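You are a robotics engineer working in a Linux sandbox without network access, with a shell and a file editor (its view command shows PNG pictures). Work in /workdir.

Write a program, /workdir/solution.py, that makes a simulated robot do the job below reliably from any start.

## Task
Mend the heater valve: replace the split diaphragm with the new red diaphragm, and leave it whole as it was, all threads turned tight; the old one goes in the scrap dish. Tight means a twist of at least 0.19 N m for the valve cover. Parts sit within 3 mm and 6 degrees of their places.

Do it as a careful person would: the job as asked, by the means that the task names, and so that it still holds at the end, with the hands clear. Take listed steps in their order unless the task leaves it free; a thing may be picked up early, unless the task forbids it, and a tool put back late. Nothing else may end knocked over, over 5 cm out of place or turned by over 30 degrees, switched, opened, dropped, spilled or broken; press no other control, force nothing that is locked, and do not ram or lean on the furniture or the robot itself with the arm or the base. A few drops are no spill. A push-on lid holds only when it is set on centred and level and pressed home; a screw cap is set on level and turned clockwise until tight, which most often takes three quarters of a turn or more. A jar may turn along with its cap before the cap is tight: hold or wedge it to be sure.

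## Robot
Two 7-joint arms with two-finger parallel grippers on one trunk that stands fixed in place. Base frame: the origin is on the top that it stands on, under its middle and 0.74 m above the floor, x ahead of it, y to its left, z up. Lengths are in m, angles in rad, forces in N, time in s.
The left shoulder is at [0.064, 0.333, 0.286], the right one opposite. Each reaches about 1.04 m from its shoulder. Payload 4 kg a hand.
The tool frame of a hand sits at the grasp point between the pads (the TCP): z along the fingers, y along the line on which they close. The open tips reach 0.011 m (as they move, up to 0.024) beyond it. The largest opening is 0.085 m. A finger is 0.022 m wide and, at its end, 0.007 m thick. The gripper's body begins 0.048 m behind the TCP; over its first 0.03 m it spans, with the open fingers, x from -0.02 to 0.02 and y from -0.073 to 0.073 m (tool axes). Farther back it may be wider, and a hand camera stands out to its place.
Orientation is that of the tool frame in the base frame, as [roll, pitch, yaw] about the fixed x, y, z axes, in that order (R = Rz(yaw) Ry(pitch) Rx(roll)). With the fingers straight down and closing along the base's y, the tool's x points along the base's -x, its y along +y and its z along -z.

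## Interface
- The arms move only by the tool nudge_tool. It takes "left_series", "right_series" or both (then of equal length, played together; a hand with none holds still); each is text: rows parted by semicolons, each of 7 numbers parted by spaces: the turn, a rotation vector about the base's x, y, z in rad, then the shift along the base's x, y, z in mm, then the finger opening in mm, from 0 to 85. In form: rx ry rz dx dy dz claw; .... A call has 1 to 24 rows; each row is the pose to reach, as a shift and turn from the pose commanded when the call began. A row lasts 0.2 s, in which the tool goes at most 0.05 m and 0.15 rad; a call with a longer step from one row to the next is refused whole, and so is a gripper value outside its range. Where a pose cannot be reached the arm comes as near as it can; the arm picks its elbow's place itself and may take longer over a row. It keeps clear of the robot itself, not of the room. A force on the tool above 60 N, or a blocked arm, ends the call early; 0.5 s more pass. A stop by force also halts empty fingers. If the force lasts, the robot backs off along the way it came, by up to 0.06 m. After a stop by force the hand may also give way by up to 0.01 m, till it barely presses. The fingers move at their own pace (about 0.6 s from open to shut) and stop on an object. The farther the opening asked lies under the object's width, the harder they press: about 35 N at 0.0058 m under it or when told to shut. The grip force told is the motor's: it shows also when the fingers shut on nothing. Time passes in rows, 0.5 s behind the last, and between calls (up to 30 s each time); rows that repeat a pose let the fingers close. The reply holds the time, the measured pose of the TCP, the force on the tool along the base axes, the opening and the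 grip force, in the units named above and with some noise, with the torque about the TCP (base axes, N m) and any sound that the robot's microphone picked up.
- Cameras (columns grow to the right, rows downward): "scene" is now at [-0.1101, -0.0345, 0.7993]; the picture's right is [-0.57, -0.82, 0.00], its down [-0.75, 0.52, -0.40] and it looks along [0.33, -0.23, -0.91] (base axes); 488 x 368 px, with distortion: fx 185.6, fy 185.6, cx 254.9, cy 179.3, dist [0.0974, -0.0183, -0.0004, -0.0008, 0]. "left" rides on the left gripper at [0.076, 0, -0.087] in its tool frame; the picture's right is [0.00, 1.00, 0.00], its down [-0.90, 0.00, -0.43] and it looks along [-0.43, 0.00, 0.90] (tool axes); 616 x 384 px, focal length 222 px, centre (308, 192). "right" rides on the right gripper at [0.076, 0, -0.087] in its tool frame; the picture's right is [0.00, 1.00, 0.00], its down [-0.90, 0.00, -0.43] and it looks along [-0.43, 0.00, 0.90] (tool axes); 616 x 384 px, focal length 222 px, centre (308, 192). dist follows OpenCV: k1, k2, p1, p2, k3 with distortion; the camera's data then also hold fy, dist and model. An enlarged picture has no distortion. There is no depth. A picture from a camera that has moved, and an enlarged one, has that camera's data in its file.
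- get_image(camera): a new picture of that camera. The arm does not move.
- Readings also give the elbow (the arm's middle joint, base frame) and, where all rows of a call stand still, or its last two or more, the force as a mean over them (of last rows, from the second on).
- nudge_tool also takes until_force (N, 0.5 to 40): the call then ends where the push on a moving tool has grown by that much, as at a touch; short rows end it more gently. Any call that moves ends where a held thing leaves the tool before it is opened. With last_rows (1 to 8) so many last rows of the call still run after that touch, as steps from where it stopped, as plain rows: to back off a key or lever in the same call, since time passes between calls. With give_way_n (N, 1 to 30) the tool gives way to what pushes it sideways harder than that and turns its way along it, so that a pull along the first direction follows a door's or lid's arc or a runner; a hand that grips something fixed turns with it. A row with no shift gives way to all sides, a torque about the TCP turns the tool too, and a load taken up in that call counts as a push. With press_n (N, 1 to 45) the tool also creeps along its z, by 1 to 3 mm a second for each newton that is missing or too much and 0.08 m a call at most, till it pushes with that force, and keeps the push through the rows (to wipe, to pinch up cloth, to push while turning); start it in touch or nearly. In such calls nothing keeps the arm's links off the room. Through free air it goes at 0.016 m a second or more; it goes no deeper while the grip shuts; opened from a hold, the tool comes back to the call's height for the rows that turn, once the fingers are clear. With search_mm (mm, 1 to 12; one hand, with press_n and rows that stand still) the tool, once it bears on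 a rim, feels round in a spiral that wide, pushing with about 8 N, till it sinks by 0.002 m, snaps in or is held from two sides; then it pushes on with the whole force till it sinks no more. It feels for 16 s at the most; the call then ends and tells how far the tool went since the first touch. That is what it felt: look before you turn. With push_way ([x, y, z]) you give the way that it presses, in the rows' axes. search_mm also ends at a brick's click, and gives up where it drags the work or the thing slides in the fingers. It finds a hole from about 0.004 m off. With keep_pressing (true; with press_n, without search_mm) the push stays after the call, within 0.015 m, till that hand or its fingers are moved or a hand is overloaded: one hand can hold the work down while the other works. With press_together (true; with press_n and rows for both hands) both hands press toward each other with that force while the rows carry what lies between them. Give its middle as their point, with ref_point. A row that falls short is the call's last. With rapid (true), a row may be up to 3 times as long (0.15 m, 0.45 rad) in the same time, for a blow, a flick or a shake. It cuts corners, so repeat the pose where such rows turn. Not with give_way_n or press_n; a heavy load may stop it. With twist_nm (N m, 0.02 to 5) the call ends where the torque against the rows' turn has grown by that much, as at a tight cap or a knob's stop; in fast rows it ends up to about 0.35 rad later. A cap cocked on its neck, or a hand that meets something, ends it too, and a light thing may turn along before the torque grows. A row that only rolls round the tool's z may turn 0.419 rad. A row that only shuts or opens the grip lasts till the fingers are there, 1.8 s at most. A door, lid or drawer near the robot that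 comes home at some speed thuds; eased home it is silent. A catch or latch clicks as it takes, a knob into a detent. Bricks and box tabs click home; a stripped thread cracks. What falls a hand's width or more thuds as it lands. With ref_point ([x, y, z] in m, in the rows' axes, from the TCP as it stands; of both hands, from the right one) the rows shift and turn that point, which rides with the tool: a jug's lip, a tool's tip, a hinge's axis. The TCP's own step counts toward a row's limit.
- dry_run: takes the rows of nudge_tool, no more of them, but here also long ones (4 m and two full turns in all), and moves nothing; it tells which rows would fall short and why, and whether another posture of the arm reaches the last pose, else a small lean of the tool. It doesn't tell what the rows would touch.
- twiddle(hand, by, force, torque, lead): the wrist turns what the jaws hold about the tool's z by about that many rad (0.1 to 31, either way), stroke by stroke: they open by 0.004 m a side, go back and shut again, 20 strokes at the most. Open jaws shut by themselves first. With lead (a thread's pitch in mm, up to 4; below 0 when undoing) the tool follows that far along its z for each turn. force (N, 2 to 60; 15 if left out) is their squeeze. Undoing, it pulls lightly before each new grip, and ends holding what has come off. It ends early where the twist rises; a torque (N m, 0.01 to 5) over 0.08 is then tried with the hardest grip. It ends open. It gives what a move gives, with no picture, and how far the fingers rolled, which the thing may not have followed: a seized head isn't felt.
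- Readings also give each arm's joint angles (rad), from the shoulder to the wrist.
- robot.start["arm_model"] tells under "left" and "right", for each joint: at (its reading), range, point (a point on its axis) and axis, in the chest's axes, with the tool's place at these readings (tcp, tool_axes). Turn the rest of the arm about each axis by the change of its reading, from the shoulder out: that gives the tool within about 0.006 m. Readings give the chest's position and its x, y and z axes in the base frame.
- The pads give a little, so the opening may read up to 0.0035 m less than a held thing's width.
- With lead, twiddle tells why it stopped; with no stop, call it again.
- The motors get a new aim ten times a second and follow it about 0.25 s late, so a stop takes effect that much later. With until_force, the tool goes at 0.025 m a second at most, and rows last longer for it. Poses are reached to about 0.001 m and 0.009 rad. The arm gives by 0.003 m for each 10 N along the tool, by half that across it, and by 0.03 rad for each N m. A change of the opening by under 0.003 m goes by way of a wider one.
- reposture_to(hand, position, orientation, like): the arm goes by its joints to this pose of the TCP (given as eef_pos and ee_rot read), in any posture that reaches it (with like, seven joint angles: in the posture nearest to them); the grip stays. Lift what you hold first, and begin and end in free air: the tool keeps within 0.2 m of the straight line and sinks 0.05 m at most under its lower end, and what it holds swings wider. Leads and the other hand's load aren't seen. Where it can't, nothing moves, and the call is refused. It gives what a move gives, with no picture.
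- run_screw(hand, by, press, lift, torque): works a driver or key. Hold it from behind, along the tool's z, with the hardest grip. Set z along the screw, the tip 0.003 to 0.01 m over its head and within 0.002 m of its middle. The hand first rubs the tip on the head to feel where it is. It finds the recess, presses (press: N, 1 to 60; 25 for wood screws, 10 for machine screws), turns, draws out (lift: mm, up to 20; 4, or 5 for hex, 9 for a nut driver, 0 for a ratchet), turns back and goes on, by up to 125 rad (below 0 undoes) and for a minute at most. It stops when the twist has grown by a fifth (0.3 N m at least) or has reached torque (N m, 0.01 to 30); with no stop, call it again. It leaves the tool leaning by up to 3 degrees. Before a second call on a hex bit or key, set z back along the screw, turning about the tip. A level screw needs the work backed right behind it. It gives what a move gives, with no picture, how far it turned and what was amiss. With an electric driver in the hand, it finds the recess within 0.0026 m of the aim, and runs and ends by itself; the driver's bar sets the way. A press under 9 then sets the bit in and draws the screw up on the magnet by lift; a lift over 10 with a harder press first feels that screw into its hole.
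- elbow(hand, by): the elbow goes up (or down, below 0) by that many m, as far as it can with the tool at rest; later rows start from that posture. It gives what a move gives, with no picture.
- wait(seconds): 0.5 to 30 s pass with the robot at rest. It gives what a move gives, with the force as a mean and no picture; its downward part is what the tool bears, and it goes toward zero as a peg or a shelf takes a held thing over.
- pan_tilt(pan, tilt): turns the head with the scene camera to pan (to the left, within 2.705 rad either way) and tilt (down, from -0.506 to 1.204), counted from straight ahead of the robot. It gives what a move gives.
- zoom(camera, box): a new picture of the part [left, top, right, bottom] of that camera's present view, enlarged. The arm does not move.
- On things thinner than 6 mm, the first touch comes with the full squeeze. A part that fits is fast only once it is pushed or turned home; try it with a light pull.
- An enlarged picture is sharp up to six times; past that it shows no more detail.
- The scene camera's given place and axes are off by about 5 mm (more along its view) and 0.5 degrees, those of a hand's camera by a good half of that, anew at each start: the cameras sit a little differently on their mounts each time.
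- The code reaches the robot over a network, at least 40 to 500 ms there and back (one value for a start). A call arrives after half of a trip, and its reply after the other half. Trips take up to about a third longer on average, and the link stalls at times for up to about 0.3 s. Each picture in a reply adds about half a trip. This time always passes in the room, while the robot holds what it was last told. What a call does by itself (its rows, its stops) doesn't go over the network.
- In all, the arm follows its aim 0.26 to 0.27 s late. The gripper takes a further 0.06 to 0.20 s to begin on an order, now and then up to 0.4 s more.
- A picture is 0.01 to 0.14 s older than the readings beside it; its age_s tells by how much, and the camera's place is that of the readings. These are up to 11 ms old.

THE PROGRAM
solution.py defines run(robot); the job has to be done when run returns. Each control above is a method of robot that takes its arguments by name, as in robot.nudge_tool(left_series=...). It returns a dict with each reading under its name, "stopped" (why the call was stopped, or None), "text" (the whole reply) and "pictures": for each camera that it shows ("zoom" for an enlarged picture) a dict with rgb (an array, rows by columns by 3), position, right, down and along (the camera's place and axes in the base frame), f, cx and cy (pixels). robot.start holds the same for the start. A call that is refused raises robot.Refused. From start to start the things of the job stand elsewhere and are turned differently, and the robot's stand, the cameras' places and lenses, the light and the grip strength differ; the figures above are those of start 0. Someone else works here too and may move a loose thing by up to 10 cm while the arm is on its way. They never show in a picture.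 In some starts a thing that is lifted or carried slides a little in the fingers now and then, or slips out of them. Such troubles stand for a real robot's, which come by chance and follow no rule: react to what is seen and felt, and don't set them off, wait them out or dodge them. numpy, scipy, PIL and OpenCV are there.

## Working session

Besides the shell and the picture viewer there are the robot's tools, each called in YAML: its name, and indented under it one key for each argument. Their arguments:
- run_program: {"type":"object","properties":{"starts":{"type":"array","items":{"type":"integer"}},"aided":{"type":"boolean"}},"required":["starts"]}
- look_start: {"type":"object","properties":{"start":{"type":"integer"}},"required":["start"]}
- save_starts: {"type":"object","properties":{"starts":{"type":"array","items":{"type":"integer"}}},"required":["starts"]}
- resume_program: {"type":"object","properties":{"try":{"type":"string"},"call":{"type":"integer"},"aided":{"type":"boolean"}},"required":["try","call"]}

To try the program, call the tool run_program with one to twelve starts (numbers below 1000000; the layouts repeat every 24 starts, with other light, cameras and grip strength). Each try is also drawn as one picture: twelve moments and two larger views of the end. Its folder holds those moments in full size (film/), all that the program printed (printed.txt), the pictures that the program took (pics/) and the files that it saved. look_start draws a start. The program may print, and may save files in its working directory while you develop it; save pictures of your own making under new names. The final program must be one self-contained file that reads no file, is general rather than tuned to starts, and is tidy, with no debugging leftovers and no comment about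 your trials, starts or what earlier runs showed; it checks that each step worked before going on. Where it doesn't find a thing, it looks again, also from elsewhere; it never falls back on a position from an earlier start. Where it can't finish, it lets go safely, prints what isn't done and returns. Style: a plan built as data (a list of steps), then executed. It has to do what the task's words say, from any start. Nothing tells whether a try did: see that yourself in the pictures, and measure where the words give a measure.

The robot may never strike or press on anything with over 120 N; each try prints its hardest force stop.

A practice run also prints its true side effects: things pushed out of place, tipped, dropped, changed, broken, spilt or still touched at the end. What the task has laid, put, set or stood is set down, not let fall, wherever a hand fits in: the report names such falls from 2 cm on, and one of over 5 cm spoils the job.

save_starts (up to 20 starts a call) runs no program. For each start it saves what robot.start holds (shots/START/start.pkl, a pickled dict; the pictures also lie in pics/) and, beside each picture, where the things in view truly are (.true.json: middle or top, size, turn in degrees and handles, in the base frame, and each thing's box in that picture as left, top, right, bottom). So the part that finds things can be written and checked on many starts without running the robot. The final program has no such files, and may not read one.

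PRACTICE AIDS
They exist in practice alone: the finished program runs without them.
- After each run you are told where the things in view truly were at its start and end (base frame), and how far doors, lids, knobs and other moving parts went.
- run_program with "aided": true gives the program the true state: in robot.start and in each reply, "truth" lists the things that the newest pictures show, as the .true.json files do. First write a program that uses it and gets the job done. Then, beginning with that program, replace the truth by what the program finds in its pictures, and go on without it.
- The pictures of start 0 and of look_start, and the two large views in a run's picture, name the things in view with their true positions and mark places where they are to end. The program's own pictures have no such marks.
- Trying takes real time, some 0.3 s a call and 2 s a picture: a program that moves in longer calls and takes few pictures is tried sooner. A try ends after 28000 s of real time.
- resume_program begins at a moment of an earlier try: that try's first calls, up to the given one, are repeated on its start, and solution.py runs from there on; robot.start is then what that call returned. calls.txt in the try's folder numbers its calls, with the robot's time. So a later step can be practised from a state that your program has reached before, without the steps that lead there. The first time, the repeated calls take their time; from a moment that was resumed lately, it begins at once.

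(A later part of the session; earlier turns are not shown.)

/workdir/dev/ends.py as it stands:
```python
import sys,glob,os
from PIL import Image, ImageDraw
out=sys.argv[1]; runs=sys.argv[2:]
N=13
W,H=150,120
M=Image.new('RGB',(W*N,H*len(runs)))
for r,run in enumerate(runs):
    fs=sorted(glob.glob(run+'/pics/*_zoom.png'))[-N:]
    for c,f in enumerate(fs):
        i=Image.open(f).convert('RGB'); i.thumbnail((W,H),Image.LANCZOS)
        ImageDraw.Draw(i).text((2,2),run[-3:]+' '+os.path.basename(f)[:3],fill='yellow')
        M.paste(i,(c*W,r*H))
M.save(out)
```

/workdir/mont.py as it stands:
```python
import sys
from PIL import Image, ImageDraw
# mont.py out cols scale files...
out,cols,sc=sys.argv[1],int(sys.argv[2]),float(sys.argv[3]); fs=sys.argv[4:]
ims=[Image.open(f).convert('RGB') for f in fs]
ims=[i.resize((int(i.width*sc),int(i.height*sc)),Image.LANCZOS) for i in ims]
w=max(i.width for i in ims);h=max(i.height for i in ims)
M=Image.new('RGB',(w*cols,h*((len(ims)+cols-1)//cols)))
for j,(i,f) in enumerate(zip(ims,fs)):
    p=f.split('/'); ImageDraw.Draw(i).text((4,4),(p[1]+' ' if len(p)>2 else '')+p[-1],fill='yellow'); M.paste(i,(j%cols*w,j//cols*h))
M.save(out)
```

View /tmp/e1.png

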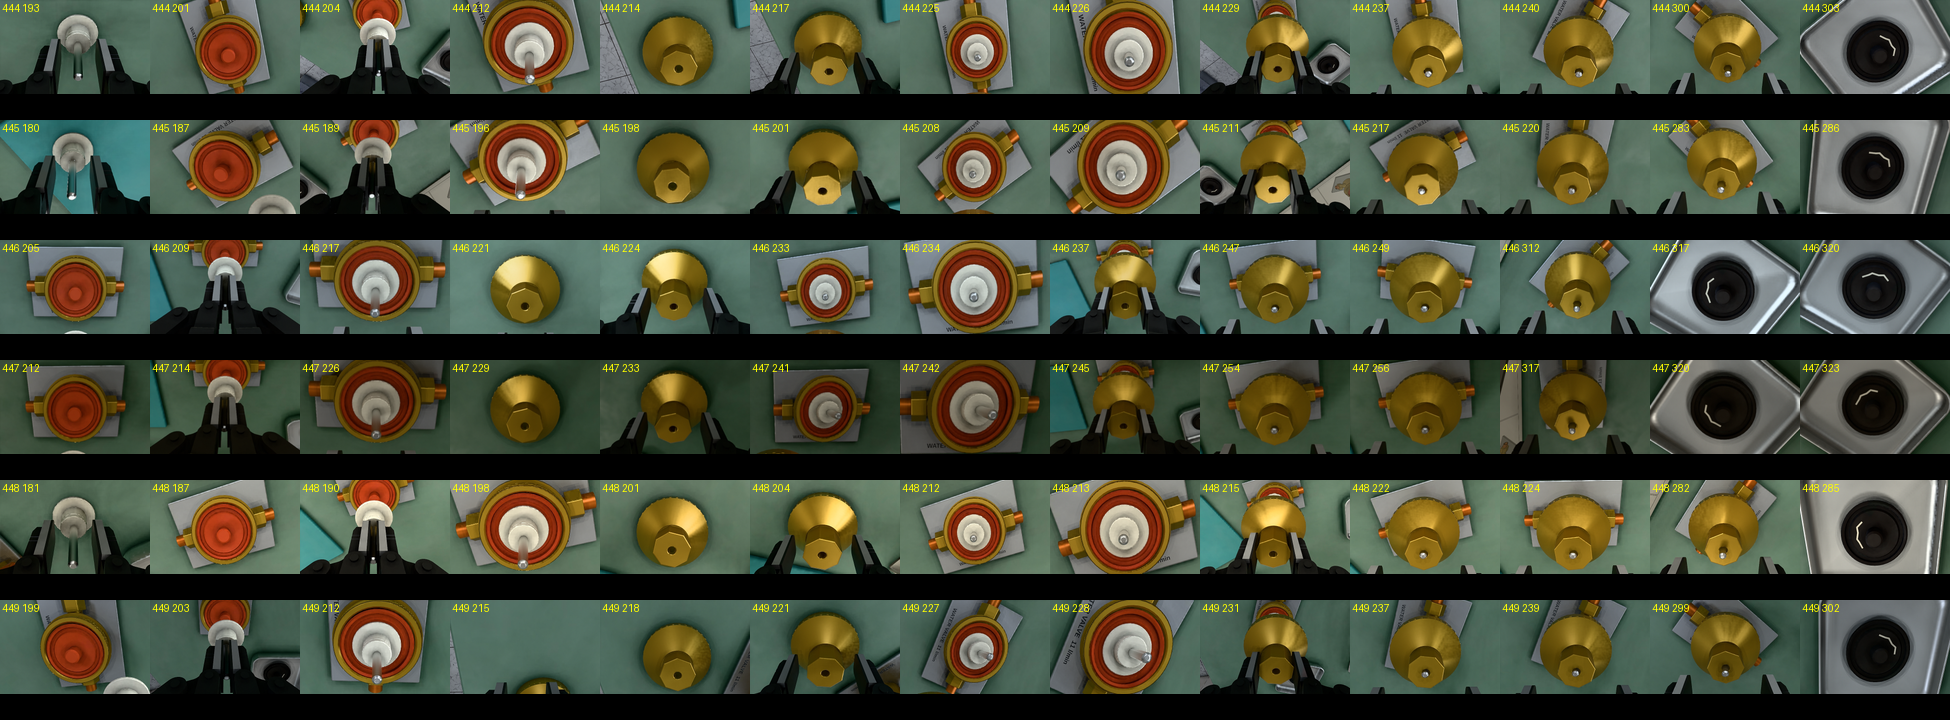

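View /tmp/e2.png

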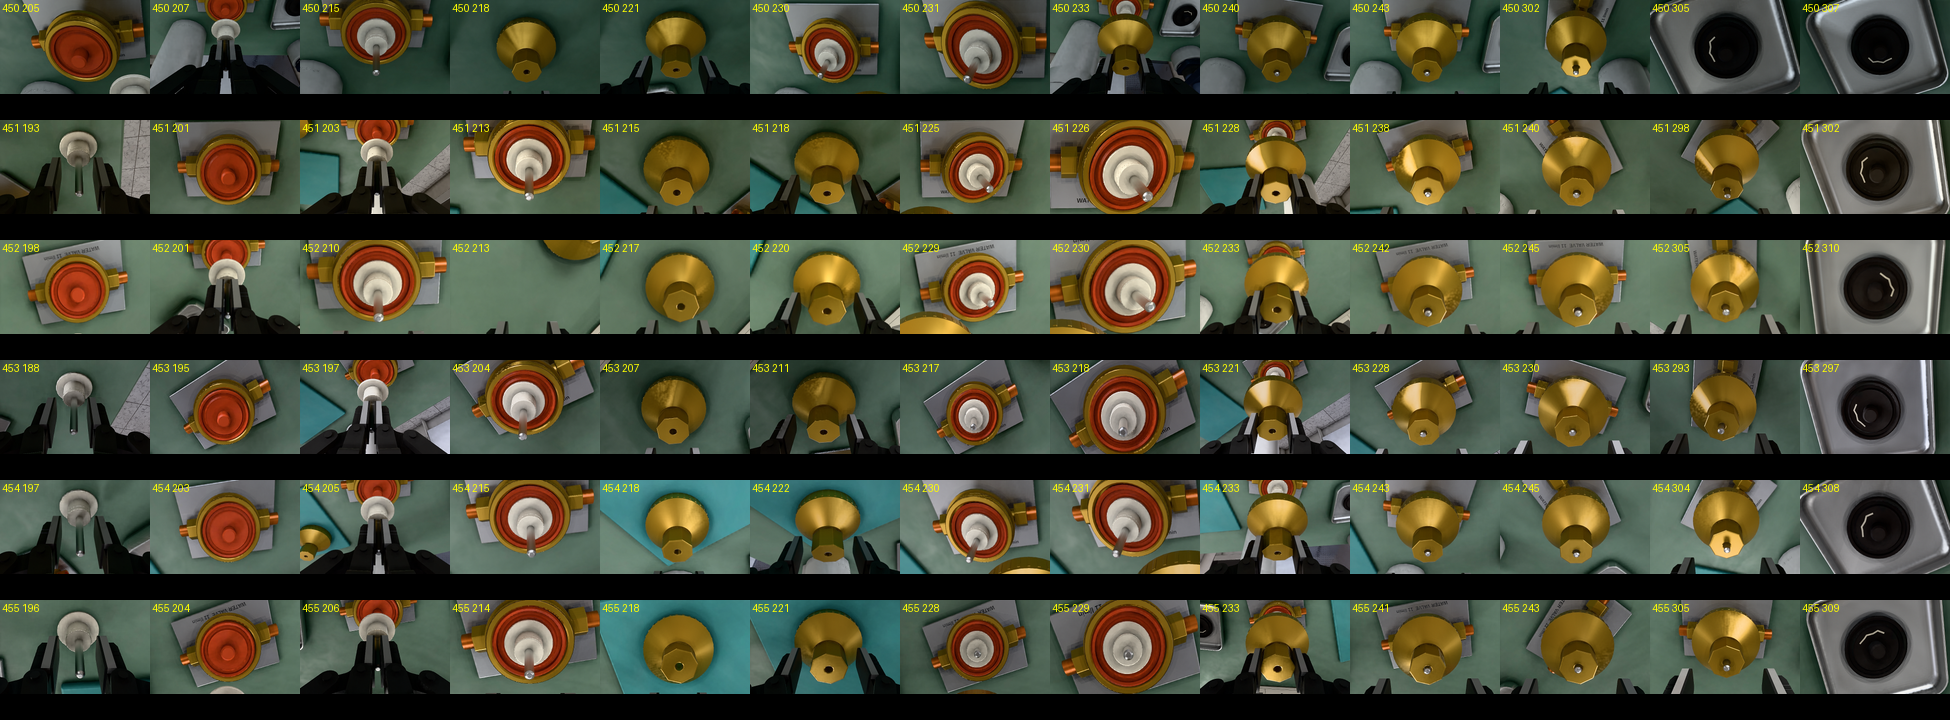

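run_program:
  starts: [456,457,458,459,460,461,462,463,464,465,466,467]

```text
start 456: the program ran to its end; ended at 608 s after 254 calls; force stops 0; side effects: none; picture: runs/062_start456/film.png
truly, at the start (base frame, m): heater valve middle [0.231, -0.298, 0.028], turned 57.0 degrees; red diaphragm middle [0.108, -0.552, 0.017], turned 81.0 degrees; valve cover middle [0.231, -0.298, 0.072], turned 57.0 degrees; scrap top [0.125, -0.09, 0.004], turned 90.0 degrees; repair mat middle [0.11, -0.534, 0.004], turned 103.0 degrees
truly, at the end (base frame, m): heater valve middle [0.231, -0.297, 0.028], turned 58.0 degrees; red diaphragm middle [0.232, -0.298, 0.059], turned 164.0 degrees; push pin middle [0.232, -0.298, 0.081], turned 57.0 degrees; valve cover middle [0.231, -0.297, 0.072], turned 67.0 degrees; split diaphragm middle [0.125, -0.089, 0.013], turned 95.0 degrees; scrap top [0.125, -0.09, 0.004], turned 90.0 degrees; scrap dish middle [0.125, -0.09, 0.01], turned 90.0 degrees; heater valve leaflet middle [-0.117, -0.359, 0.133], turned 91.0 degrees
The valve is mended.

start 457: the program ran to its end; ended at 514 s after 267 calls; force stops 0; side effects: none; picture: runs/062_start457/film.png
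truly, at the start (base frame, m): heater valve middle [0.354, -0.272, 0.028], turned -43.0 degrees; red diaphragm middle [0.159, -0.088, 0.017], turned -103.0 degrees; push pin middle [0.354, -0.272, 0.081], turned -43.0 degrees; valve cover middle [0.354, -0.272, 0.072], turned -43.0 degrees; scrap top [0.412, -0.454, 0.004], turned -37.0 degrees; heater valve leaflet middle [0.487, -0.122, 0.133], turned -47.0 degrees; scrap dish middle [0.412, -0.454, 0.01], turned -37.0 degrees
truly, at the end (base frame, m): heater valve middle [0.355, -0.273, 0.028], turned -44.0 degrees; red diaphragm middle [0.355, -0.273, 0.059], turned -155.0 degrees; push pin middle [0.355, -0.273, 0.081], turned -51.0 degrees; valve cover middle [0.355, -0.273, 0.072], turned -1.0 degrees; split diaphragm middle [0.41, -0.455, 0.013], turned -58.0 degrees; scrap top [0.412, -0.454, 0.004], turned -37.0 degrees; scrap dish middle [0.412, -0.454, 0.01], turned -37.0 degrees; heater valve leaflet middle [0.487, -0.122, 0.133], turned -47.0 degrees
The valve is mended.

start 458: the program ran to its end; ended at 514 s after 263 calls; force stops 0; side effects: none; picture: runs/062_start458/film.png
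truly, at the start (base frame, m): heater valve middle [0.263, -0.206, 0.028], turned -38.0 degrees; red diaphragm middle [0.077, -0.153, 0.017], turned -125.0 degrees; push pin middle [0.263, -0.206, 0.081], turned -38.0 degrees; valve cover middle [0.263, -0.206, 0.072], turned -38.0 degrees; scrap top [0.462, -0.15, 0.004], turned -3.0 degrees; heater valve leaflet middle [0.338, 0.103, 0.133], turned -7.0 degrees; scrap dish middle [0.462, -0.15, 0.01], turned -3.0 degrees
truly, at the end (base frame, m): heater valve middle [0.263, -0.206, 0.028], turned -38.0 degrees; red diaphragm middle [0.263, -0.207, 0.059], turned -178.0 degrees; push pin middle [0.263, -0.207, 0.081], turned -29.0 degrees; valve cover middle [0.263, -0.206, 0.072], turned -7.0 degrees; split diaphragm middle [0.463, -0.15, 0.013], turned -41.0 degrees; scrap top [0.462, -0.15, 0.004], turned -3.0 degrees; scrap dish middle [0.462, -0.15, 0.01], turned -3.0 degrees; heater valve leaflet middle [0.338, 0.103, 0.133], turned -7.0 degrees
The valve is mended.

start 459: the program ran to its end; ended at 578 s after 257 calls; force stops 0; side effects: none; picture: runs/062_start459/film.png
truly, at the start (base frame, m): heater valve middle [0.459, -0.014, 0.028], turned 96.0 degrees; red diaphragm middle [0.45, -0.198, 0.017], turned -121.0 degrees; push pin middle [0.459, -0.014, 0.081], turned 96.0 degrees; valve cover middle [0.459, -0.014, 0.072], turned 96.0 degrees; scrap top [0.438, 0.169, 0.004], turned 85.0 degrees; scrap dish middle [0.438, 0.169, 0.01], turned 85.0 degrees; repair mat middle [0.404, -0.237, 0.004], turned 87.0 degrees; heater valve leaflet middle [0.179, -0.01, 0.133], turned 92.0 degrees
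truly, at the end (base frame, m): heater valve middle [0.46, -0.015, 0.028], turned 96.0 degrees; red diaphragm middle [0.46, -0.015, 0.059], turned -168.0 degrees; valve cover middle [0.46, -0.015, 0.072], turned 136.0 degrees; split diaphragm middle [0.435, 0.169, 0.013], turned 101.0 degrees; scrap top [0.438, 0.169, 0.004], turned 85.0 degrees; scrap dish middle [0.438, 0.169, 0.01], turned 85.0 degrees; heater valve leaflet middle [0.179, -0.01, 0.133], turned 92.0 degrees
fit the red diaphragm: the red diaphragm does not go in
The valve is mended.

start 460: the program ran to its end; ended at 521 s after 249 calls; force stops 0; side effects: none; picture: runs/062_start460/film.png
truly, at the start (base frame, m): heater valve middle [0.183, 0.26, 0.028], turned -172.0 degrees; red diaphragm middle [0.277, 0.514, 0.017], turned -70.0 degrees; valve cover middle [0.183, 0.26, 0.072], turned -172.0 degrees; scrap top [0.066, 0.116, 0.004], turned -135.0 degrees; heater valve leaflet middle [0.323, 0.081, 0.133], turned -133.0 degrees; repair mat middle [0.3, 0.501, 0.004], turned -104.0 degrees
truly, at the end (base frame, m): heater valve middle [0.184, 0.258, 0.028], turned -173.0 degrees; push pin middle [0.184, 0.258, 0.081], turned -157.0 degrees; valve cover middle [0.184, 0.258, 0.072], turned -129.0 degrees; split diaphragm middle [0.067, 0.119, 0.013], turned -171.0 degrees; scrap top [0.066, 0.116, 0.004], turned -135.0 degrees; scrap dish middle [0.066, 0.116, 0.01], turned -135.0 degrees; heater valve leaflet middle [0.323, 0.081, 0.133], turned -133.0 degrees
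The valve is mended.

start 461: the program ran to its end; ended at 612 s after 261 calls; force stops 0; side effects: none; picture: runs/062_start461/film.png
truly, at the start (base frame, m): heater valve middle [0.298, 0.168, 0.028], turned 154.0 degrees; red diaphragm middle [0.467, 0.214, 0.017], turned -131.0 degrees; push pin middle [0.298, 0.168, 0.081], turned 154.0 degrees; valve cover middle [0.298, 0.168, 0.072], turned 154.0 degrees; scrap top [0.13, 0.159, 0.004], turned 170.0 degrees; heater valve leaflet middle [0.364, -0.104, 0.133], turned 161.0 degrees; repair mat middle [0.548, 0.234, 0.004], turned 177.0 degrees; scrap dish middle [0.13, 0.159, 0.01], turned 170.0 degrees
truly, at the end (base frame, m): heater valve middle [0.296, 0.166, 0.028], turned 154.0 degrees; push pin middle [0.296, 0.167, 0.081], turned 162.0 degrees; valve cover middle [0.296, 0.166, 0.072], turned -157.0 degrees; split diaphragm middle [0.13, 0.161, 0.013], turned 79.0 degrees; scrap top [0.13, 0.159, 0.004], turned 170.0 degrees; scrap dish middle [0.13, 0.159, 0.01], turned 170.0 degrees; heater valve leaflet middle [0.364, -0.104, 0.133], turned 161.0 degrees
The valve is mended.

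start 462: the program ran to its end; ended at 493 s after 244 calls; force stops 0; side effects: none; picture: runs/062_start462/film.png
truly, at the start (base frame, m): heater valve middle [0.268, 0.286, 0.028], turned -134.0 degrees; red diaphragm middle [0.192, 0.424, 0.017], turned -80.0 degrees; push pin middle [0.268, 0.286, 0.081], turned -134.0 degrees; valve cover middle [0.268, 0.286, 0.072], turned -134.0 degrees; scrap top [0.203, 0.078, 0.004], turned -84.0 degrees; heater valve leaflet middle [0.455, 0.28, 0.133], turned -90.0 degrees; scrap dish middle [0.203, 0.078, 0.01], turned -84.0 degrees; repair mat middle [0.202, 0.511, 0.004], turned -82.0 degrees
truly, at the end (base frame, m): heater valve middle [0.27, 0.286, 0.028], turned -134.0 degrees; valve cover middle [0.27, 0.286, 0.072], turned -84.0 degrees; split diaphragm middle [0.203, 0.077, 0.013], turned 166.0 degrees; scrap top [0.203, 0.078, 0.004], turned -84.0 degrees; scrap dish middle [0.203, 0.078, 0.01], turned -84.0 degrees; heater valve leaflet middle [0.455, 0.28, 0.133], turned -90.0 degrees
The valve is mended.

start 463: the program ran to its end; ended at 506 s after 249 calls; force stops 0; side effects: none; picture: runs/062_start463/film.png
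truly, at the start (base frame, m): heater valve middle [0.338, -0.289, 0.028], turned -31.0 degrees; red diaphragm middle [0.251, -0.198, 0.015], turned 76.0 degrees; push pin middle [0.338, -0.289, 0.081], turned -31.0 degrees; valve cover middle [0.338, -0.289, 0.072], turned -31.0 degrees; scrap top [0.408, -0.471, 0.004], turned -42.0 degrees; scrap dish middle [0.408, -0.471, 0.01], turned -42.0 degrees; heater valve leaflet middle [0.423, -0.078, 0.133], turned -51.0 degrees
truly, at the end (base frame, m): heater valve middle [0.338, -0.289, 0.028], turned -31.0 degrees; red diaphragm middle [0.338, -0.289, 0.059], turned 51.0 degrees; push pin middle [0.338, -0.289, 0.081], turned -22.0 degrees; valve cover middle [0.338, -0.289, 0.072], turned 29.0 degrees; split diaphragm middle [0.41, -0.471, 0.013], turned -54.0 degrees; scrap top [0.408, -0.471, 0.004], turned -42.0 degrees; scrap dish middle [0.408, -0.471, 0.01], turned -42.0 degrees; heater valve leaflet middle [0.423, -0.078, 0.133], turned -51.0 degrees
The valve is mended.

start 464: the program ran to its end; ended at 513 s after 261 calls; force stops 0; side effects: none; picture: runs/062_start464/film.png
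truly, at the start (base frame, m): heater valve middle [0.279, 0.282, 0.028], turned -90.0 degrees; red diaphragm middle [0.165, 0.333, 0.009], turned 32.0 degrees; push pin middle [0.279, 0.282, 0.081], turned -90.0 degrees; valve cover middle [0.279, 0.282, 0.072], turned -90.0 degrees; scrap top [0.125, 0.087, 0.004], turned -87.0 degrees; heater valve leaflet middle [0.446, 0.206, 0.133], turned -91.0 degrees; repair mat middle [0.188, 0.507, 0.004], turned -99.0 degrees; scrap dish middle [0.125, 0.087, 0.01], turned -87.0 degrees
truly, at the end (base frame, m): heater valve middle [0.28, 0.282, 0.028], turned -90.0 degrees; valve cover middle [0.28, 0.282, 0.072], turned -70.0 degrees; split diaphragm middle [0.127, 0.084, 0.013], turned -127.0 degrees; scrap top [0.125, 0.087, 0.004], turned -87.0 degrees; scrap dish middle [0.125, 0.087, 0.01], turned -87.0 degrees; heater valve leaflet middle [0.446, 0.206, 0.133], turned -91.0 degrees
The valve is mended.

start 465: the program ran to its end; ended at 547 s after 269 calls; force stops 0; side effects: none; picture: runs/062_start465/film.png
truly, at the start (base frame, m): heater valve middle [0.326, -0.252, 0.028], turned 5.0 degrees; red diaphragm middle [0.153, -0.219, 0.017], turned -8.0 degrees; push pin middle [0.326, -0.252, 0.081], turned 5.0 degrees; valve cover middle [0.326, -0.252, 0.072], turned 5.0 degrees; scrap top [0.414, -0.449, 0.004], turned -45.0 degrees; scrap dish middle [0.414, -0.449, 0.01], turned -45.0 degrees; heater valve leaflet middle [0.479, -0.132, 0.133], turned -46.0 degrees
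truly, at the end (base frame, m): heater valve middle [0.327, -0.249, 0.028], turned 4.0 degrees; red diaphragm middle [0.328, -0.249, 0.059], turned -64.0 degrees; push pin middle [0.328, -0.249, 0.081], turned -3.0 degrees; valve cover middle [0.327, -0.249, 0.072], turned 54.0 degrees; split diaphragm middle [0.417, -0.449, 0.013], turned -25.0 degrees; scrap top [0.414, -0.449, 0.004], turned -45.0 degrees; scrap dish middle [0.414, -0.449, 0.01], turned -45.0 degrees; heater valve leaflet middle [0.479, -0.132, 0.133], turned -46.0 degrees
The valve is mended.

start 466: the program ran to its end; ended at 521 s after 263 calls; force stops 0; side effects: none; picture: runs/062_start466/film.png
truly, at the start (base frame, m): heater valve middle [0.286, 0.266, 0.028], turned -173.0 degrees; red diaphragm middle [0.247, 0.064, 0.009], turned -65.0 degrees; push pin middle [0.286, 0.266, 0.081], turned -173.0 degrees; valve cover middle [0.286, 0.266, 0.072], turned -173.0 degrees; scrap top [0.131, 0.139, 0.004], turned 171.0 degrees; heater valve leaflet middle [0.323, -0.098, 0.133], turned 177.0 degrees; repair mat middle [0.575, 0.171, 0.004], turned 151.0 degrees; scrap dish middle [0.131, 0.139, 0.01], turned 171.0 degrees
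truly, at the end (base frame, m): heater valve middle [0.287, 0.265, 0.028], turned -173.0 degrees; valve cover middle [0.287, 0.265, 0.072], turned -143.0 degrees; split diaphragm middle [0.129, 0.137, 0.013], turned 97.0 degrees; scrap top [0.13, 0.139, 0.004], turned 171.0 degrees; scrap dish middle [0.13, 0.139, 0.01], turned 171.0 degrees; heater valve leaflet middle [0.323, -0.098, 0.133], turned 177.0 degrees
The valve is mended.

start 467: the program ran to its end; ended at 535 s after 261 calls; force stops 0; side effects: none; picture: runs/062_start467/film.png
truly, at the start (base frame, m): heater valve middle [0.229, 0.304, 0.028], turned -88.0 degrees; red diaphragm middle [0.235, 0.481, 0.017], turned 39.0 degrees; push pin middle [0.229, 0.304, 0.081], turned -88.0 degrees; valve cover middle [0.229, 0.304, 0.072], turned -88.0 degrees; scrap top [0.13, 0.079, 0.004], turned -96.0 degrees; heater valve leaflet middle [0.43, 0.277, 0.133], turned -84.0 degrees; scrap dish middle [0.13, 0.079, 0.01], turned -96.0 degrees; repair mat middle [0.175, 0.49, 0.004], turned -90.0 degrees
truly, at the end (base frame, m): heater valve middle [0.229, 0.305, 0.028], turned -88.0 degrees; valve cover middle [0.229, 0.305, 0.072], turned -76.0 degrees; split diaphragm middle [0.135, 0.079, 0.013], turned -125.0 degrees; scrap top [0.13, 0.079, 0.004], turned -96.0 degrees; scrap dish middle [0.13, 0.079, 0.01], turned -96.0 degrees; heater valve leaflet middle [0.43, 0.277, 0.133], turned -84.0 degrees
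The valve is mended.
```

```bash
cd /workdir && python dev/ends.py /tmp/e1.png runs/062_start45[6-9] runs/062_start46[01]; python dev/ends.py /tmp/e2.png runs/062_start46[2-7]; sed -n 317,607p src/50_job.py
```

```text
                return pose
        return None

    def seek_pin(self, views, middle):
        """Looks from near where the views show the pin's edges best, and where it is hard to see from afar."""
        spots, places = [self.poses[name][0] for name in LOOKALIKES[PIN.name]], GRID[apart(GRID, middle) < 0.22]
        for rank in (0, 2):
            places = places[apart(places[:, None], np.array(spots)).min(1) > PLATE_RADIUS]
            spots.insert(rank, find_pin(views, places)[0][0] * [1, 1, 0])
        finds = [(None, 0.25)]
        for spot in spots:
            views = self.close_ups(spot + 0.02 * UP, PLATE_RADIUS)
            pose, score = find_pin(views, GRID[apart(GRID, spot) <= PLATE_RADIUS])
            # The dish and what lies in it have edges much like the pin's.
            finds.append((pose, score - 0.12 * (spot is spots[-1])))
            if score > 0.35:
                break
        return max(finds, key=lambda find: find[1])[0]

    def survey(self, part):
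        """Looks from three sides for a part that may have fallen; gives its pose, or None."""
        middle = self.haunt(part)[0] * [1, 1, 0]
        views = [self.look() for _ in self.circle(middle, 0.32)]
        return self.seek_pin(views, middle) if part is PIN else self.seek_solid(part, views)

    # -- choosing how to hold

    def costs(self, pose, hold, skip, opening):
        """The hand's poses round a part, and how hard each is to take and to rise from.
        Sides from which the present step has gone wrong count as harder."""
        points, axes = around(pose, hold)
        strain = self.arm.strain(np.stack([points, points + 0.04 * UP, points + 0.08 * UP]), axes, skip, opening)
        offsets = wrap(yaw_and_lean(axes)[0][:, None] - self.bad_yaws)
        return points, axes, strain.max(0) + 0.1 * np.exp(-4 * offsets ** 2).sum(1)

    def easiest(self, part, pose, hold, skip):
        """The best of the hand's poses with this hold on the part, and its cost."""
        points, axes, cost = self.costs(pose, hold, skip, clear_opening(part))
        roll = self.arm.roll_at(points, axes)
        cost = cost + 0.02 * np.abs(roll - self.arm.roll) + 0.015 * np.abs(roll)
        best = np.argmin(cost)
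        return (points[best], axes[best]), cost[best]

    def stroke(self, hold, way):
        """The best stroke with this hold on two flats of the cover: the hand's first pose, its cost, and the angle."""
        cover = raised(self.poses["valve"], COVER.seat)
        points, axes, strain = self.costs(cover, hold, ["valve"], clear_opening(COVER))
        roll, steps = self.arm.roll_at(points, axes), round(FLAT / YAWS[1])
        choices = []
        for flats in (1, 2):
            worst = np.max([np.roll(strain + 0.01 * np.abs(roll), -way * k) for k in range(flats * steps + 1)], 0)
            best = steps * np.argmin(worst[::steps])
            choices.append(((points[best], axes[best]), worst[best] + 0.6 / flats, way * flats * FLAT))
        return min(choices, key=lambda choice: choice[1])

    def at_valve(self, part, hold):
        """The best pose of the hand that holds the part in its seat, and its cost."""
        return self.easiest(part, self.seat_of(part), hold, ["valve", part.name])

    def at_dish(self, part, hold):
        return self.easiest(part, self.poses[DISH.name], hold, [DISH.name, part.name])

    def choose_grip(self, part, onward):
        """The hand's pose on the part, with a lean that also suits the place that it goes on to."""
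        choices = []
        for lean in LEANS:
            hold = hold_on(part, lean)
            pose, cost = self.easiest(part, self.poses[part.name], hold, self.beside(part))
            choices.append((cost + 0.4 * abs(lean) + (onward(part, hold)[1] if onward else 0), pose))
        return min(choices, key=lambda choice: choice[0])[1]

    # -- taking

    def grip(self, part, width):
        self.arm.fingers(SHUT_TIGHT)
        if abs(self.arm.width - width) > 0.003:
            raise Trouble(f"the fingers did not get the {part.name}")

    def close_on(self, part, goal):
        """Sinks round the part with open fingers, sees that it is still there, and grips it.
        Gives the hand's pose for the grip as the part lies now."""
        arm, mark = self.arm, self.valve if part in self.fitted else part
        arm.travel(raised(goal, hover_height(part)), clear_opening(part))
        if arm.move(goal, step=0.005, until_force=8):
            raise Trouble(f"the fingers met something on the way to the {part.name}")
        # Seen from this low, the shut valve mirrors the room; there the grip alone has to tell.
        if mark is not SHUT:
            expected = self.poses[mark.name]
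            pose, quality = fit(mark, [arm.zoom(hull(mark, expected, 0.012))], expected, SLIDING)
            if quality < 0.4:
                raise Trouble(f"the {part.name} is not between the fingers")
            self.note(mark, pose)
            goal = goal[0] + pose[0] - expected[0], goal[1]
        arm.move(goal)
        self.grip(part, grip_width(part))
        return goal

    def take_up(self, part, in_hand):
        """Lifts the gripped part clear, gently at first."""
        arm, start, in_valve = self.arm, self.arm.aim, "valve" in self.beside(part)
        if arm.move(raised(start, 0.012), step=0.002, until_force=9) or arm.force[2] < -5:
            arm.move(start, step=0.003)
            if part is COVER and in_valve:
                self.count_in(COVER)
            raise Trouble(f"the {part.name} does not come away")
        arm.held, arm.in_hand, arm.held_width = part, in_hand, arm.width
        self.tries = 0
        if part in self.fitted:
            self.fitted.remove(part)
        self.note(self.valve, level_at(self.centre))
        self.lift_clear(in_valve)

    def lift_clear(self, of_valve):
        arm = self.arm
        height = self.valve_top + arm.sag + 0.006 if of_valve else arm.carry_height
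        arm.move(raised(arm.aim, max(height - arm.foot[2], 0)), step=0.012)

    def outward(self, point, radius):
        """The least shift that takes a point, if it lies below the valve's rim, this far from the valve's axis."""
        offset = (point - self.centre) * [1, 1, 0]
        return unit(offset) * max(radius - length(offset), 0) * (point[2] < RIM_HEIGHT - 0.008)

    def righting(self, part, pose, post, place):
        """The best way to grip a fallen part across one of its posts, and to swing it upright over the place:
        its cost, the hand's pose for the grip, the hold at the end, and the width.  On edge, the part would roll."""
        arm, (radius, bottom, top), axis = self.arm, post, pose[1][:, 2]
        tilt, height = tilt_of(axis), (bottom + top) / 2
        opening, pad = min(2 * radius + 0.02, WIDE_OPEN), (tip_reach(2 * radius) - 0.008) * UP
        middle = pose[0] + height * axis
        middle += self.outward(middle, 0.048).clip(-0.008, 0.008)
        leans, choices = np.arange(-1.25, 0.8, 0.1), []
        releases = [(max(height, 0.8 * radius) * UP - hand @ pad, hand) for hand in hand_axes(0.0, leans)]
        onward = np.array([self.costs(place, hold, [part.name], opening)[2].min() for hold in releases])
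        for way, yaw in product((1, -1), [np.arctan2(axis[1], axis[0])] if 0.35 < tilt < np.pi - 0.15 else YAWS):
            hands = hand_axes(yaw + (way < 0) * np.pi, leans)
            points = middle - hands @ pad
            strain = arm.strain(np.stack([points, points + 0.04 * UP, points + 0.08 * UP]), hands, [part.name], opening)
            behind_rim = (bottom > 0) & (hands[:, :, 2] @ axis > 0.15)
            left = tilt + way * (leans - leans[:, None])
            cost = np.where(behind_rim, np.inf, strain.max(0))[:, None] + onward
            cost += np.abs(left - min(tilt, 0.2)) + 2 * (np.abs(left - 1.65) < 0.35)
            first, last = np.unravel_index(np.argmin(cost), cost.shape)
            choices.append((cost[first, last], (points[first], hands[first]), releases[last], 2 * radius))
        return min(choices, key=lambda choice: choice[0])

    def stand_up(self, part, pose):
        """Grips a fallen part, draws it from under the valve, swings it as near upright as the hand can, and sets it
        down.  The pin can be taken by its rim or its stem; after a try in vain, the other gets its turn."""
        arm, place = self.arm, level_at(self.free_place(part, hold_on(part, 0.0)))
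        posts = part.posts[::2] if part is PIN else part.posts[:1]
        ways = sorted((self.righting(part, pose, post, place) for post in posts), key=lambda way: way[0])
        _, goal, release, width = ways[-1 if self.tries == 4 else 0]
        arm.travel(raised(goal, 0.07), min(width + 0.02, WIDE_OPEN))
        if arm.move(goal, step=0.004, until_force=5):
            if not arm.is_at(goal, 0.008):
                raise Trouble(f"the fingers met something on the way to the fallen {part.name}")
            arm.move(raised(arm.aim, 0.002))
        self.grip(part, width)
        away = self.outward(pose[0], 0.04 + part.posts[0][0])
        arm.move((arm.aim[0] + away + 0.002 * UP, arm.aim[1]), step=0.002, until_force=5)
        self.take_up(part, invert(release))
        arm.rise_to(0.09, step=0.012)
        self.put_down_by_touch()

    def find_again(self, part):
        """Looks whether the part has fallen over, or the pin on to the valve's plate, and stands it on a free place."""
        for _ in range(5):
            pose = self.survey(part)
            if pose is None:
                return
            self.note(part, level_at(pose[0]))
            on_plate = part is PIN and self.outward(pose[0], PLATE_RADIUS + 0.02).any()
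            if tilt_of(pose[1][:, 2]) < FALLEN and not on_plate:
                return
            self.stand_up(part, pose)
        raise Trouble(f"the {part.name} does not stay upright")

    def pushing(self, part):
        """The best way to push a part past the arm's foot and into reach, with an upright side of the shut fingers:
        the hand's pose at the start, with the fingertips on the table, and the shift."""
        arm, place, size, choices = self.arm, self.poses[part.name][0], part.posts[0][0], []
        radius, bearing = arm.bearing(place)
        for angle in np.outer((1, -1), np.linspace(1, 1.75, 6)).ravel():
            way = heading(bearing + angle)
            far = np.sqrt((LEAST_REACH + 0.017) ** 2 - (radius * np.sin(angle)) ** 2) - radius * np.cos(angle)
            end, behind = place + far * way, place - (size + 0.004) * way
            cost = self.easiest(part, level_at(end), hold_on(part, LEANS[-1]), [part.name])[1] + 0.3 * abs(angle)
            cost += 200 * max(0.07 - arm.bearing(behind)[0], 0)
            ground = self.surface[(apart(GRID, end) < size + 0.01) & (apart(GRID, place) > size + 0.01)]
            if np.mean(np.abs(ground - place[2]) < 0.005) < 0.8:
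                continue
            for lean, spin in product(np.linspace(0.5, 0.9, 5), (-TURN / 4, 0, TURN / 4)):
                leaning = hand_axes(bearing + angle - np.copysign(TURN / 4, angle), lean)
                below, ahead = (0.007, 0.011) if spin else (0.011, 0.007)
                point = behind - ahead * way - leaning @ [below, 0, tip_reach(SHUT_TIGHT)]
                points, axes = point + np.array([0.03 * UP, 0 * way, far * way]), leaning @ turn_by(spin * UP)
                strain = arm.strain(points, axes, [part.name], SHUT_TIGHT).max()
                choices.append((cost + strain, (point, axes), far * way))
        if not choices:
            raise Trouble(f"there is no room to push the {part.name} into reach")
        return min(choices, key=lambda choice: choice[0])[1:]

    def push_clear(self, part):
        arm, (goal, shift) = self.arm, self.pushing(part)
        arm.fingers(SHUT_TIGHT)
        try:
            arm.travel(raised(goal, 0.03))
            if arm.move(raised(goal, -0.008), step=0.002, until_force=3) and arm.is_at(goal, 0.005):
                arm.move(raised(arm.pose, 0.001))
                arm.move((arm.aim[0] + shift, arm.aim[1]), step=0.004, until_force=5)
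                self.note(part, level_at(self.poses[part.name][0] + shift))
                self.tries = 0
        finally:
            away = 0.06 * heading(arm.bearing(arm.pose[0])[1]) - 0.015 * unit(shift) + 0.09 * UP
            arm.move((arm.pose[0] + away, arm.aim[1]), step=0.01)

    def pick_up(self, part, onward=None):
        """Takes the part from wherever it is, with a grip that suits the place that it goes on to.
        Every other try begins with a look at whether the part has fallen over."""
        if self.arm.held:
            return
        if part is COVER and part in self.fitted:
            return self.unscrew_cover()
        self.arm.unwind()
        self.tries += 1
        if self.tries > 1 and part in self.fitted:
            self.fitted.remove(part)
        if self.tries % 2 == 0:
            self.find_again(part)
        mark, slack = (self.valve, SLIDING) if part in self.fitted else (part, TUMBLING)
        goal = self.approach(mark, lambda: self.choose_grip(part, onward), slack, hover_height(part))
        if self.arm.bearing(self.poses[part.name][0])[0] < LEAST_REACH:
            self.push_clear(part)
            raise Trouble(f"the {part.name} lay too near the arm's foot")
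        self.take_up(part, compose(invert(self.close_on(part, goal)), self.poses[part.name]))

    def check_hold(self):
        """Sees how the part lies in the fingers.  If that can't be made out, the part is put down."""
        arm, part = self.arm, self.arm.held
        pose = compose(arm.pose, arm.in_hand)
        view = arm.zoom(np.vstack([hull(part, pose, 0.015), hull(part, raised(pose, -arm.sag), 0.008)]))
        best, quality = None, 0.45
        for swing, sunk in product((0.0, 0.25, -0.25), np.append(np.arange(0, arm.sag, 0.006), -0.006)):
            within = compose((np.zeros(3), turn_by([0, swing, 0])), compose(invert(arm.pose), raised(pose, -sunk)))
            found = fit(part, [view], arm.pose, SLIPPING, within)
            if found[1] > quality:
                best, quality = found
            if quality > 0.7:
                break
        if best is None:
            self.put_down_by_touch()
            raise Trouble(f"the {part.name} sat askew in the fingers")
        arm.in_hand = compose(invert(arm.pose), best)

    # -- putting

    def upright_over(self, point):
        """The hand's pose, near its present one, that holds the part upright with its foot at the point."""
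        axes = tipped_to((self.arm.aim[1] @ self.arm.in_hand[1])[:, 2]).T @ self.arm.aim[1]
        return point - axes @ self.arm.in_hand[0], axes

    def lower(self, depth, step, force=3):
        """Sinks till the held part touches, but no deeper than this; gives the height of its foot at the touch."""
        arm = self.arm
        if not arm.move(raised(arm.aim, depth - arm.foot[2]), step=step, until_force=force):
            raise Trouble(f"there is nothing under the {arm.held.name}")
        return arm.foot[2]

    def let_go(self):
        arm, part = self.arm, self.arm.held
        pose, arm.held = level_at(arm.foot), None
        self.note(part, pose)
        arm.fingers(arm.width + 0.022)
        arm.move(raised(arm.aim, hover_height(part)), step=0.01)

    def over_floor(self, part, floor, hold, skip):
        """The hand's pose in which it carries the part in, with this hold, over a place; and its cost."""
        goal, cost = self.easiest(part, level_at(floor), hold, skip)
        return raised(goal, (self.arm.carry_height if self.arm.held else 0.04) + (0.012 if skip else -floor[2])), cost

    def carry_to(self, floor, skip):
        self.arm.travel(self.over_floor(self.arm.held, floor, invert(self.arm.in_hand), skip)[0])

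    def set_down(self, floor, skip):
        """Sets the held part down with its foot at this point."""
        arm, part = self.arm, self.arm.held
        self.carry_to(floor, skip)
        self.check_hold()
        if arm.move(raised(self.upright_over(floor), 0.008), step=0.004, until_force=4) \
                or self.lower(floor[2] - 0.012, 0.001) > floor[2] + 0.004:
            raise Trouble(f"the {part.name} met something before the place where it was to stand")
```

View /tmp/e1.png

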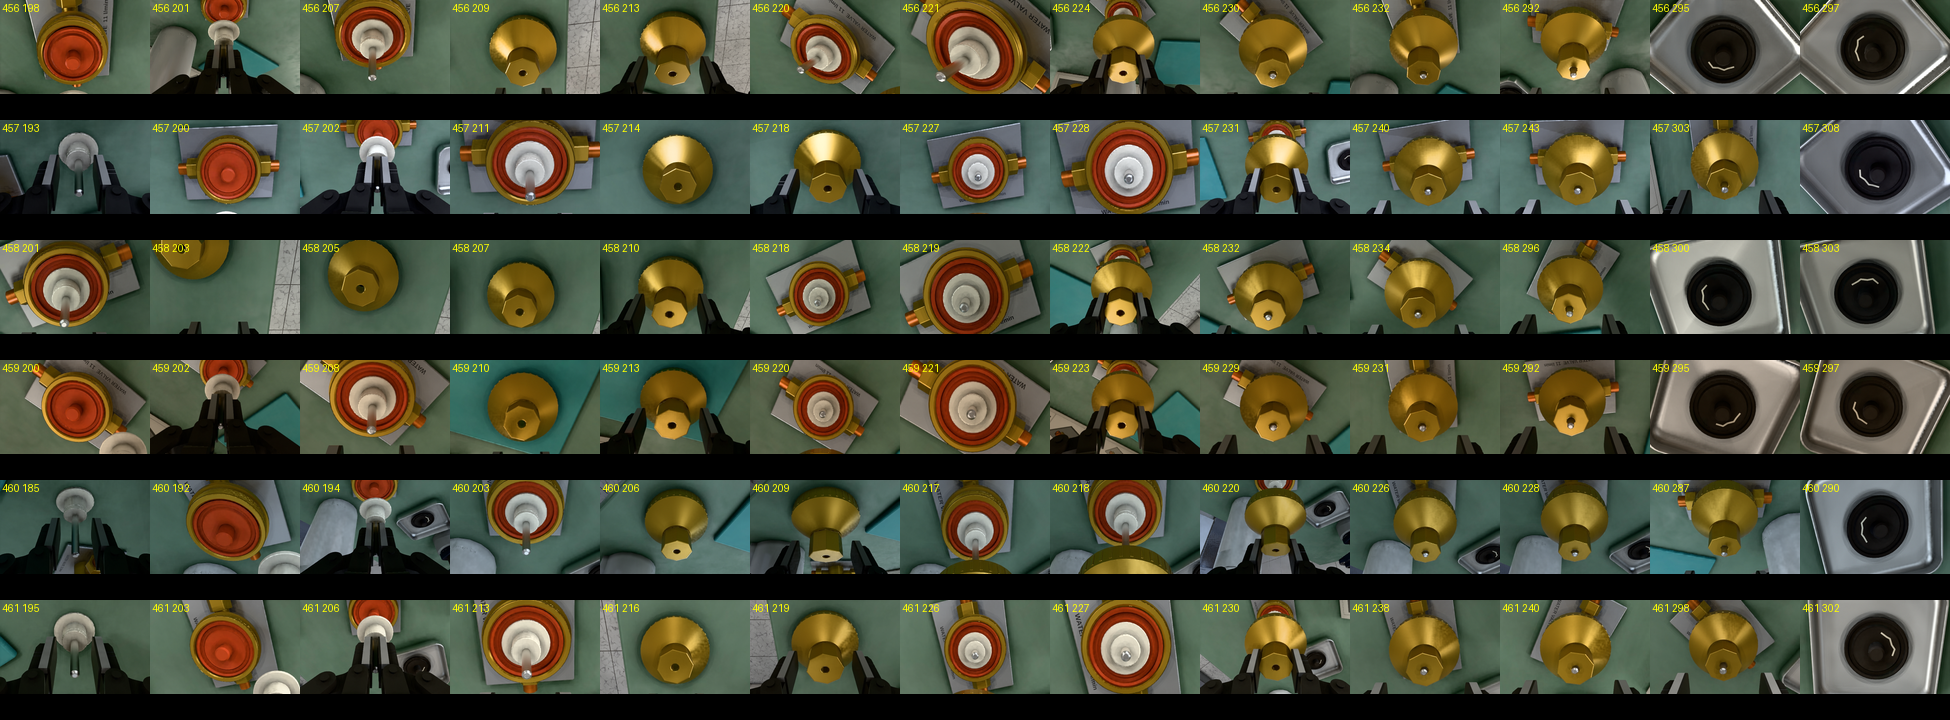

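View /tmp/e2.png

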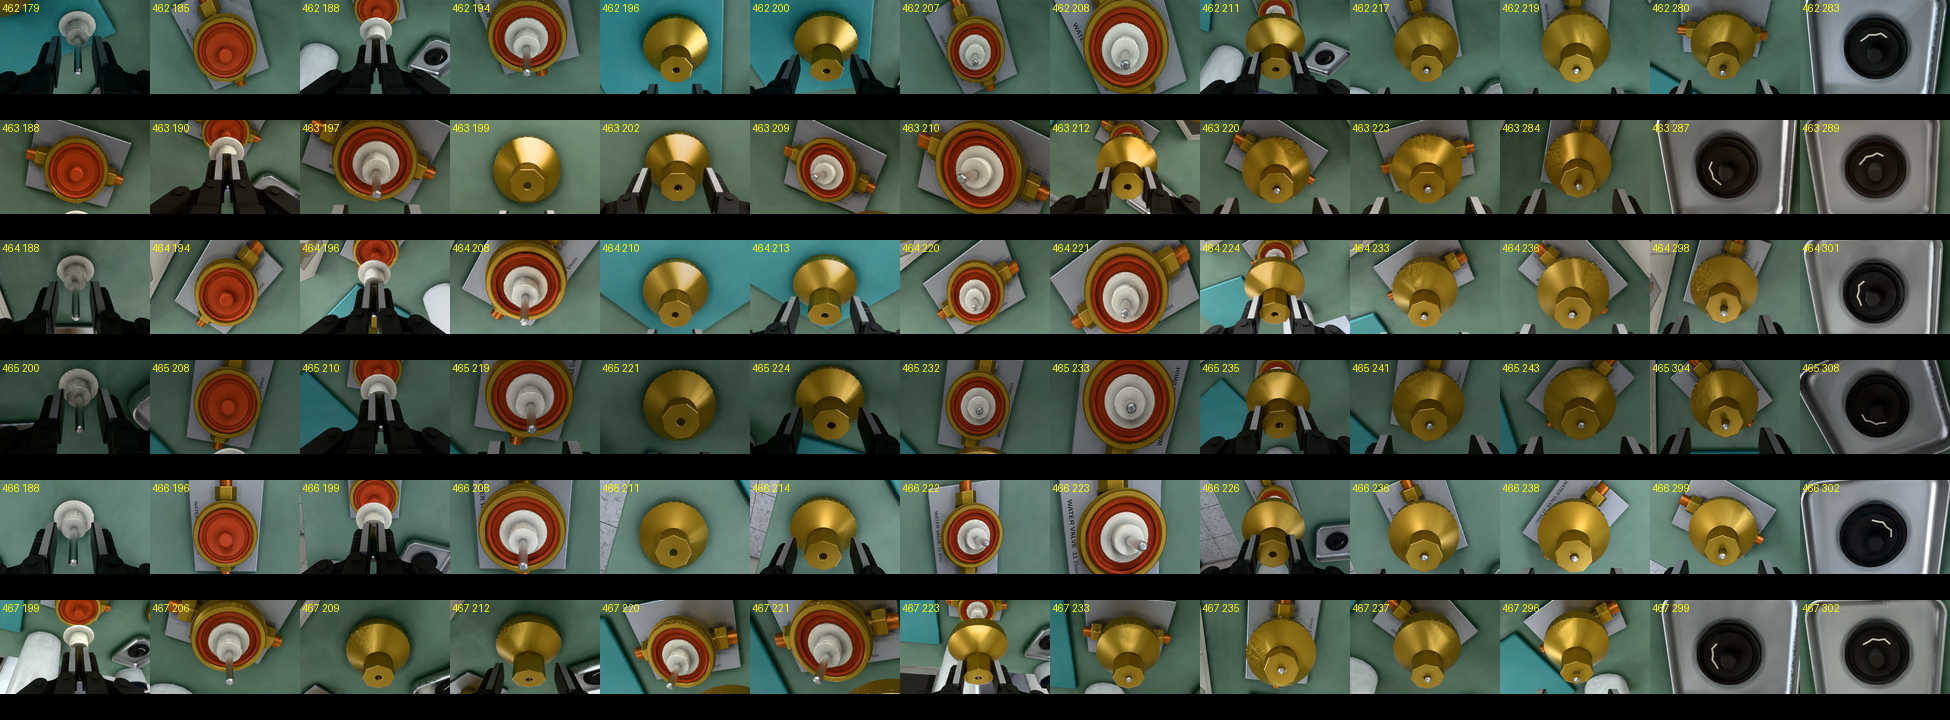

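```bash
cd /workdir && ls runs/062_start459/pics/*_zoom.png | tail -24 | head -12; python mont.py /tmp/m.png 4 0.6 $(ls runs/062_start459/pics/*_zoom.png | tail -24 | head -12); python -c "
import random
random.seed()
print([random.randrange(40,41000)*24+k for k in range(24)])"
```

```text
runs/062_start459/pics/154_zoom.png
runs/062_start459/pics/156_zoom.png
runs/062_start459/pics/158_zoom.png
runs/062_start459/pics/161_zoom.png
runs/062_start459/pics/168_zoom.png
runs/062_start459/pics/170_zoom.png
runs/062_start459/pics/180_zoom.png
runs/062_start459/pics/183_zoom.png
runs/062_start459/pics/188_zoom.png
runs/062_start459/pics/190_zoom.png
runs/062_start459/pics/193_zoom.png
runs/062_start459/pics/200_zoom.png
[867000, 146785, 915914, 398739, 599332, 551189, 105798, 735199, 971528, 548169, 225250, 157139, 500004, 159445, 507662, 701103, 261304, 966137, 395826, 501595, 822140, 844965, 540190, 201383]
```

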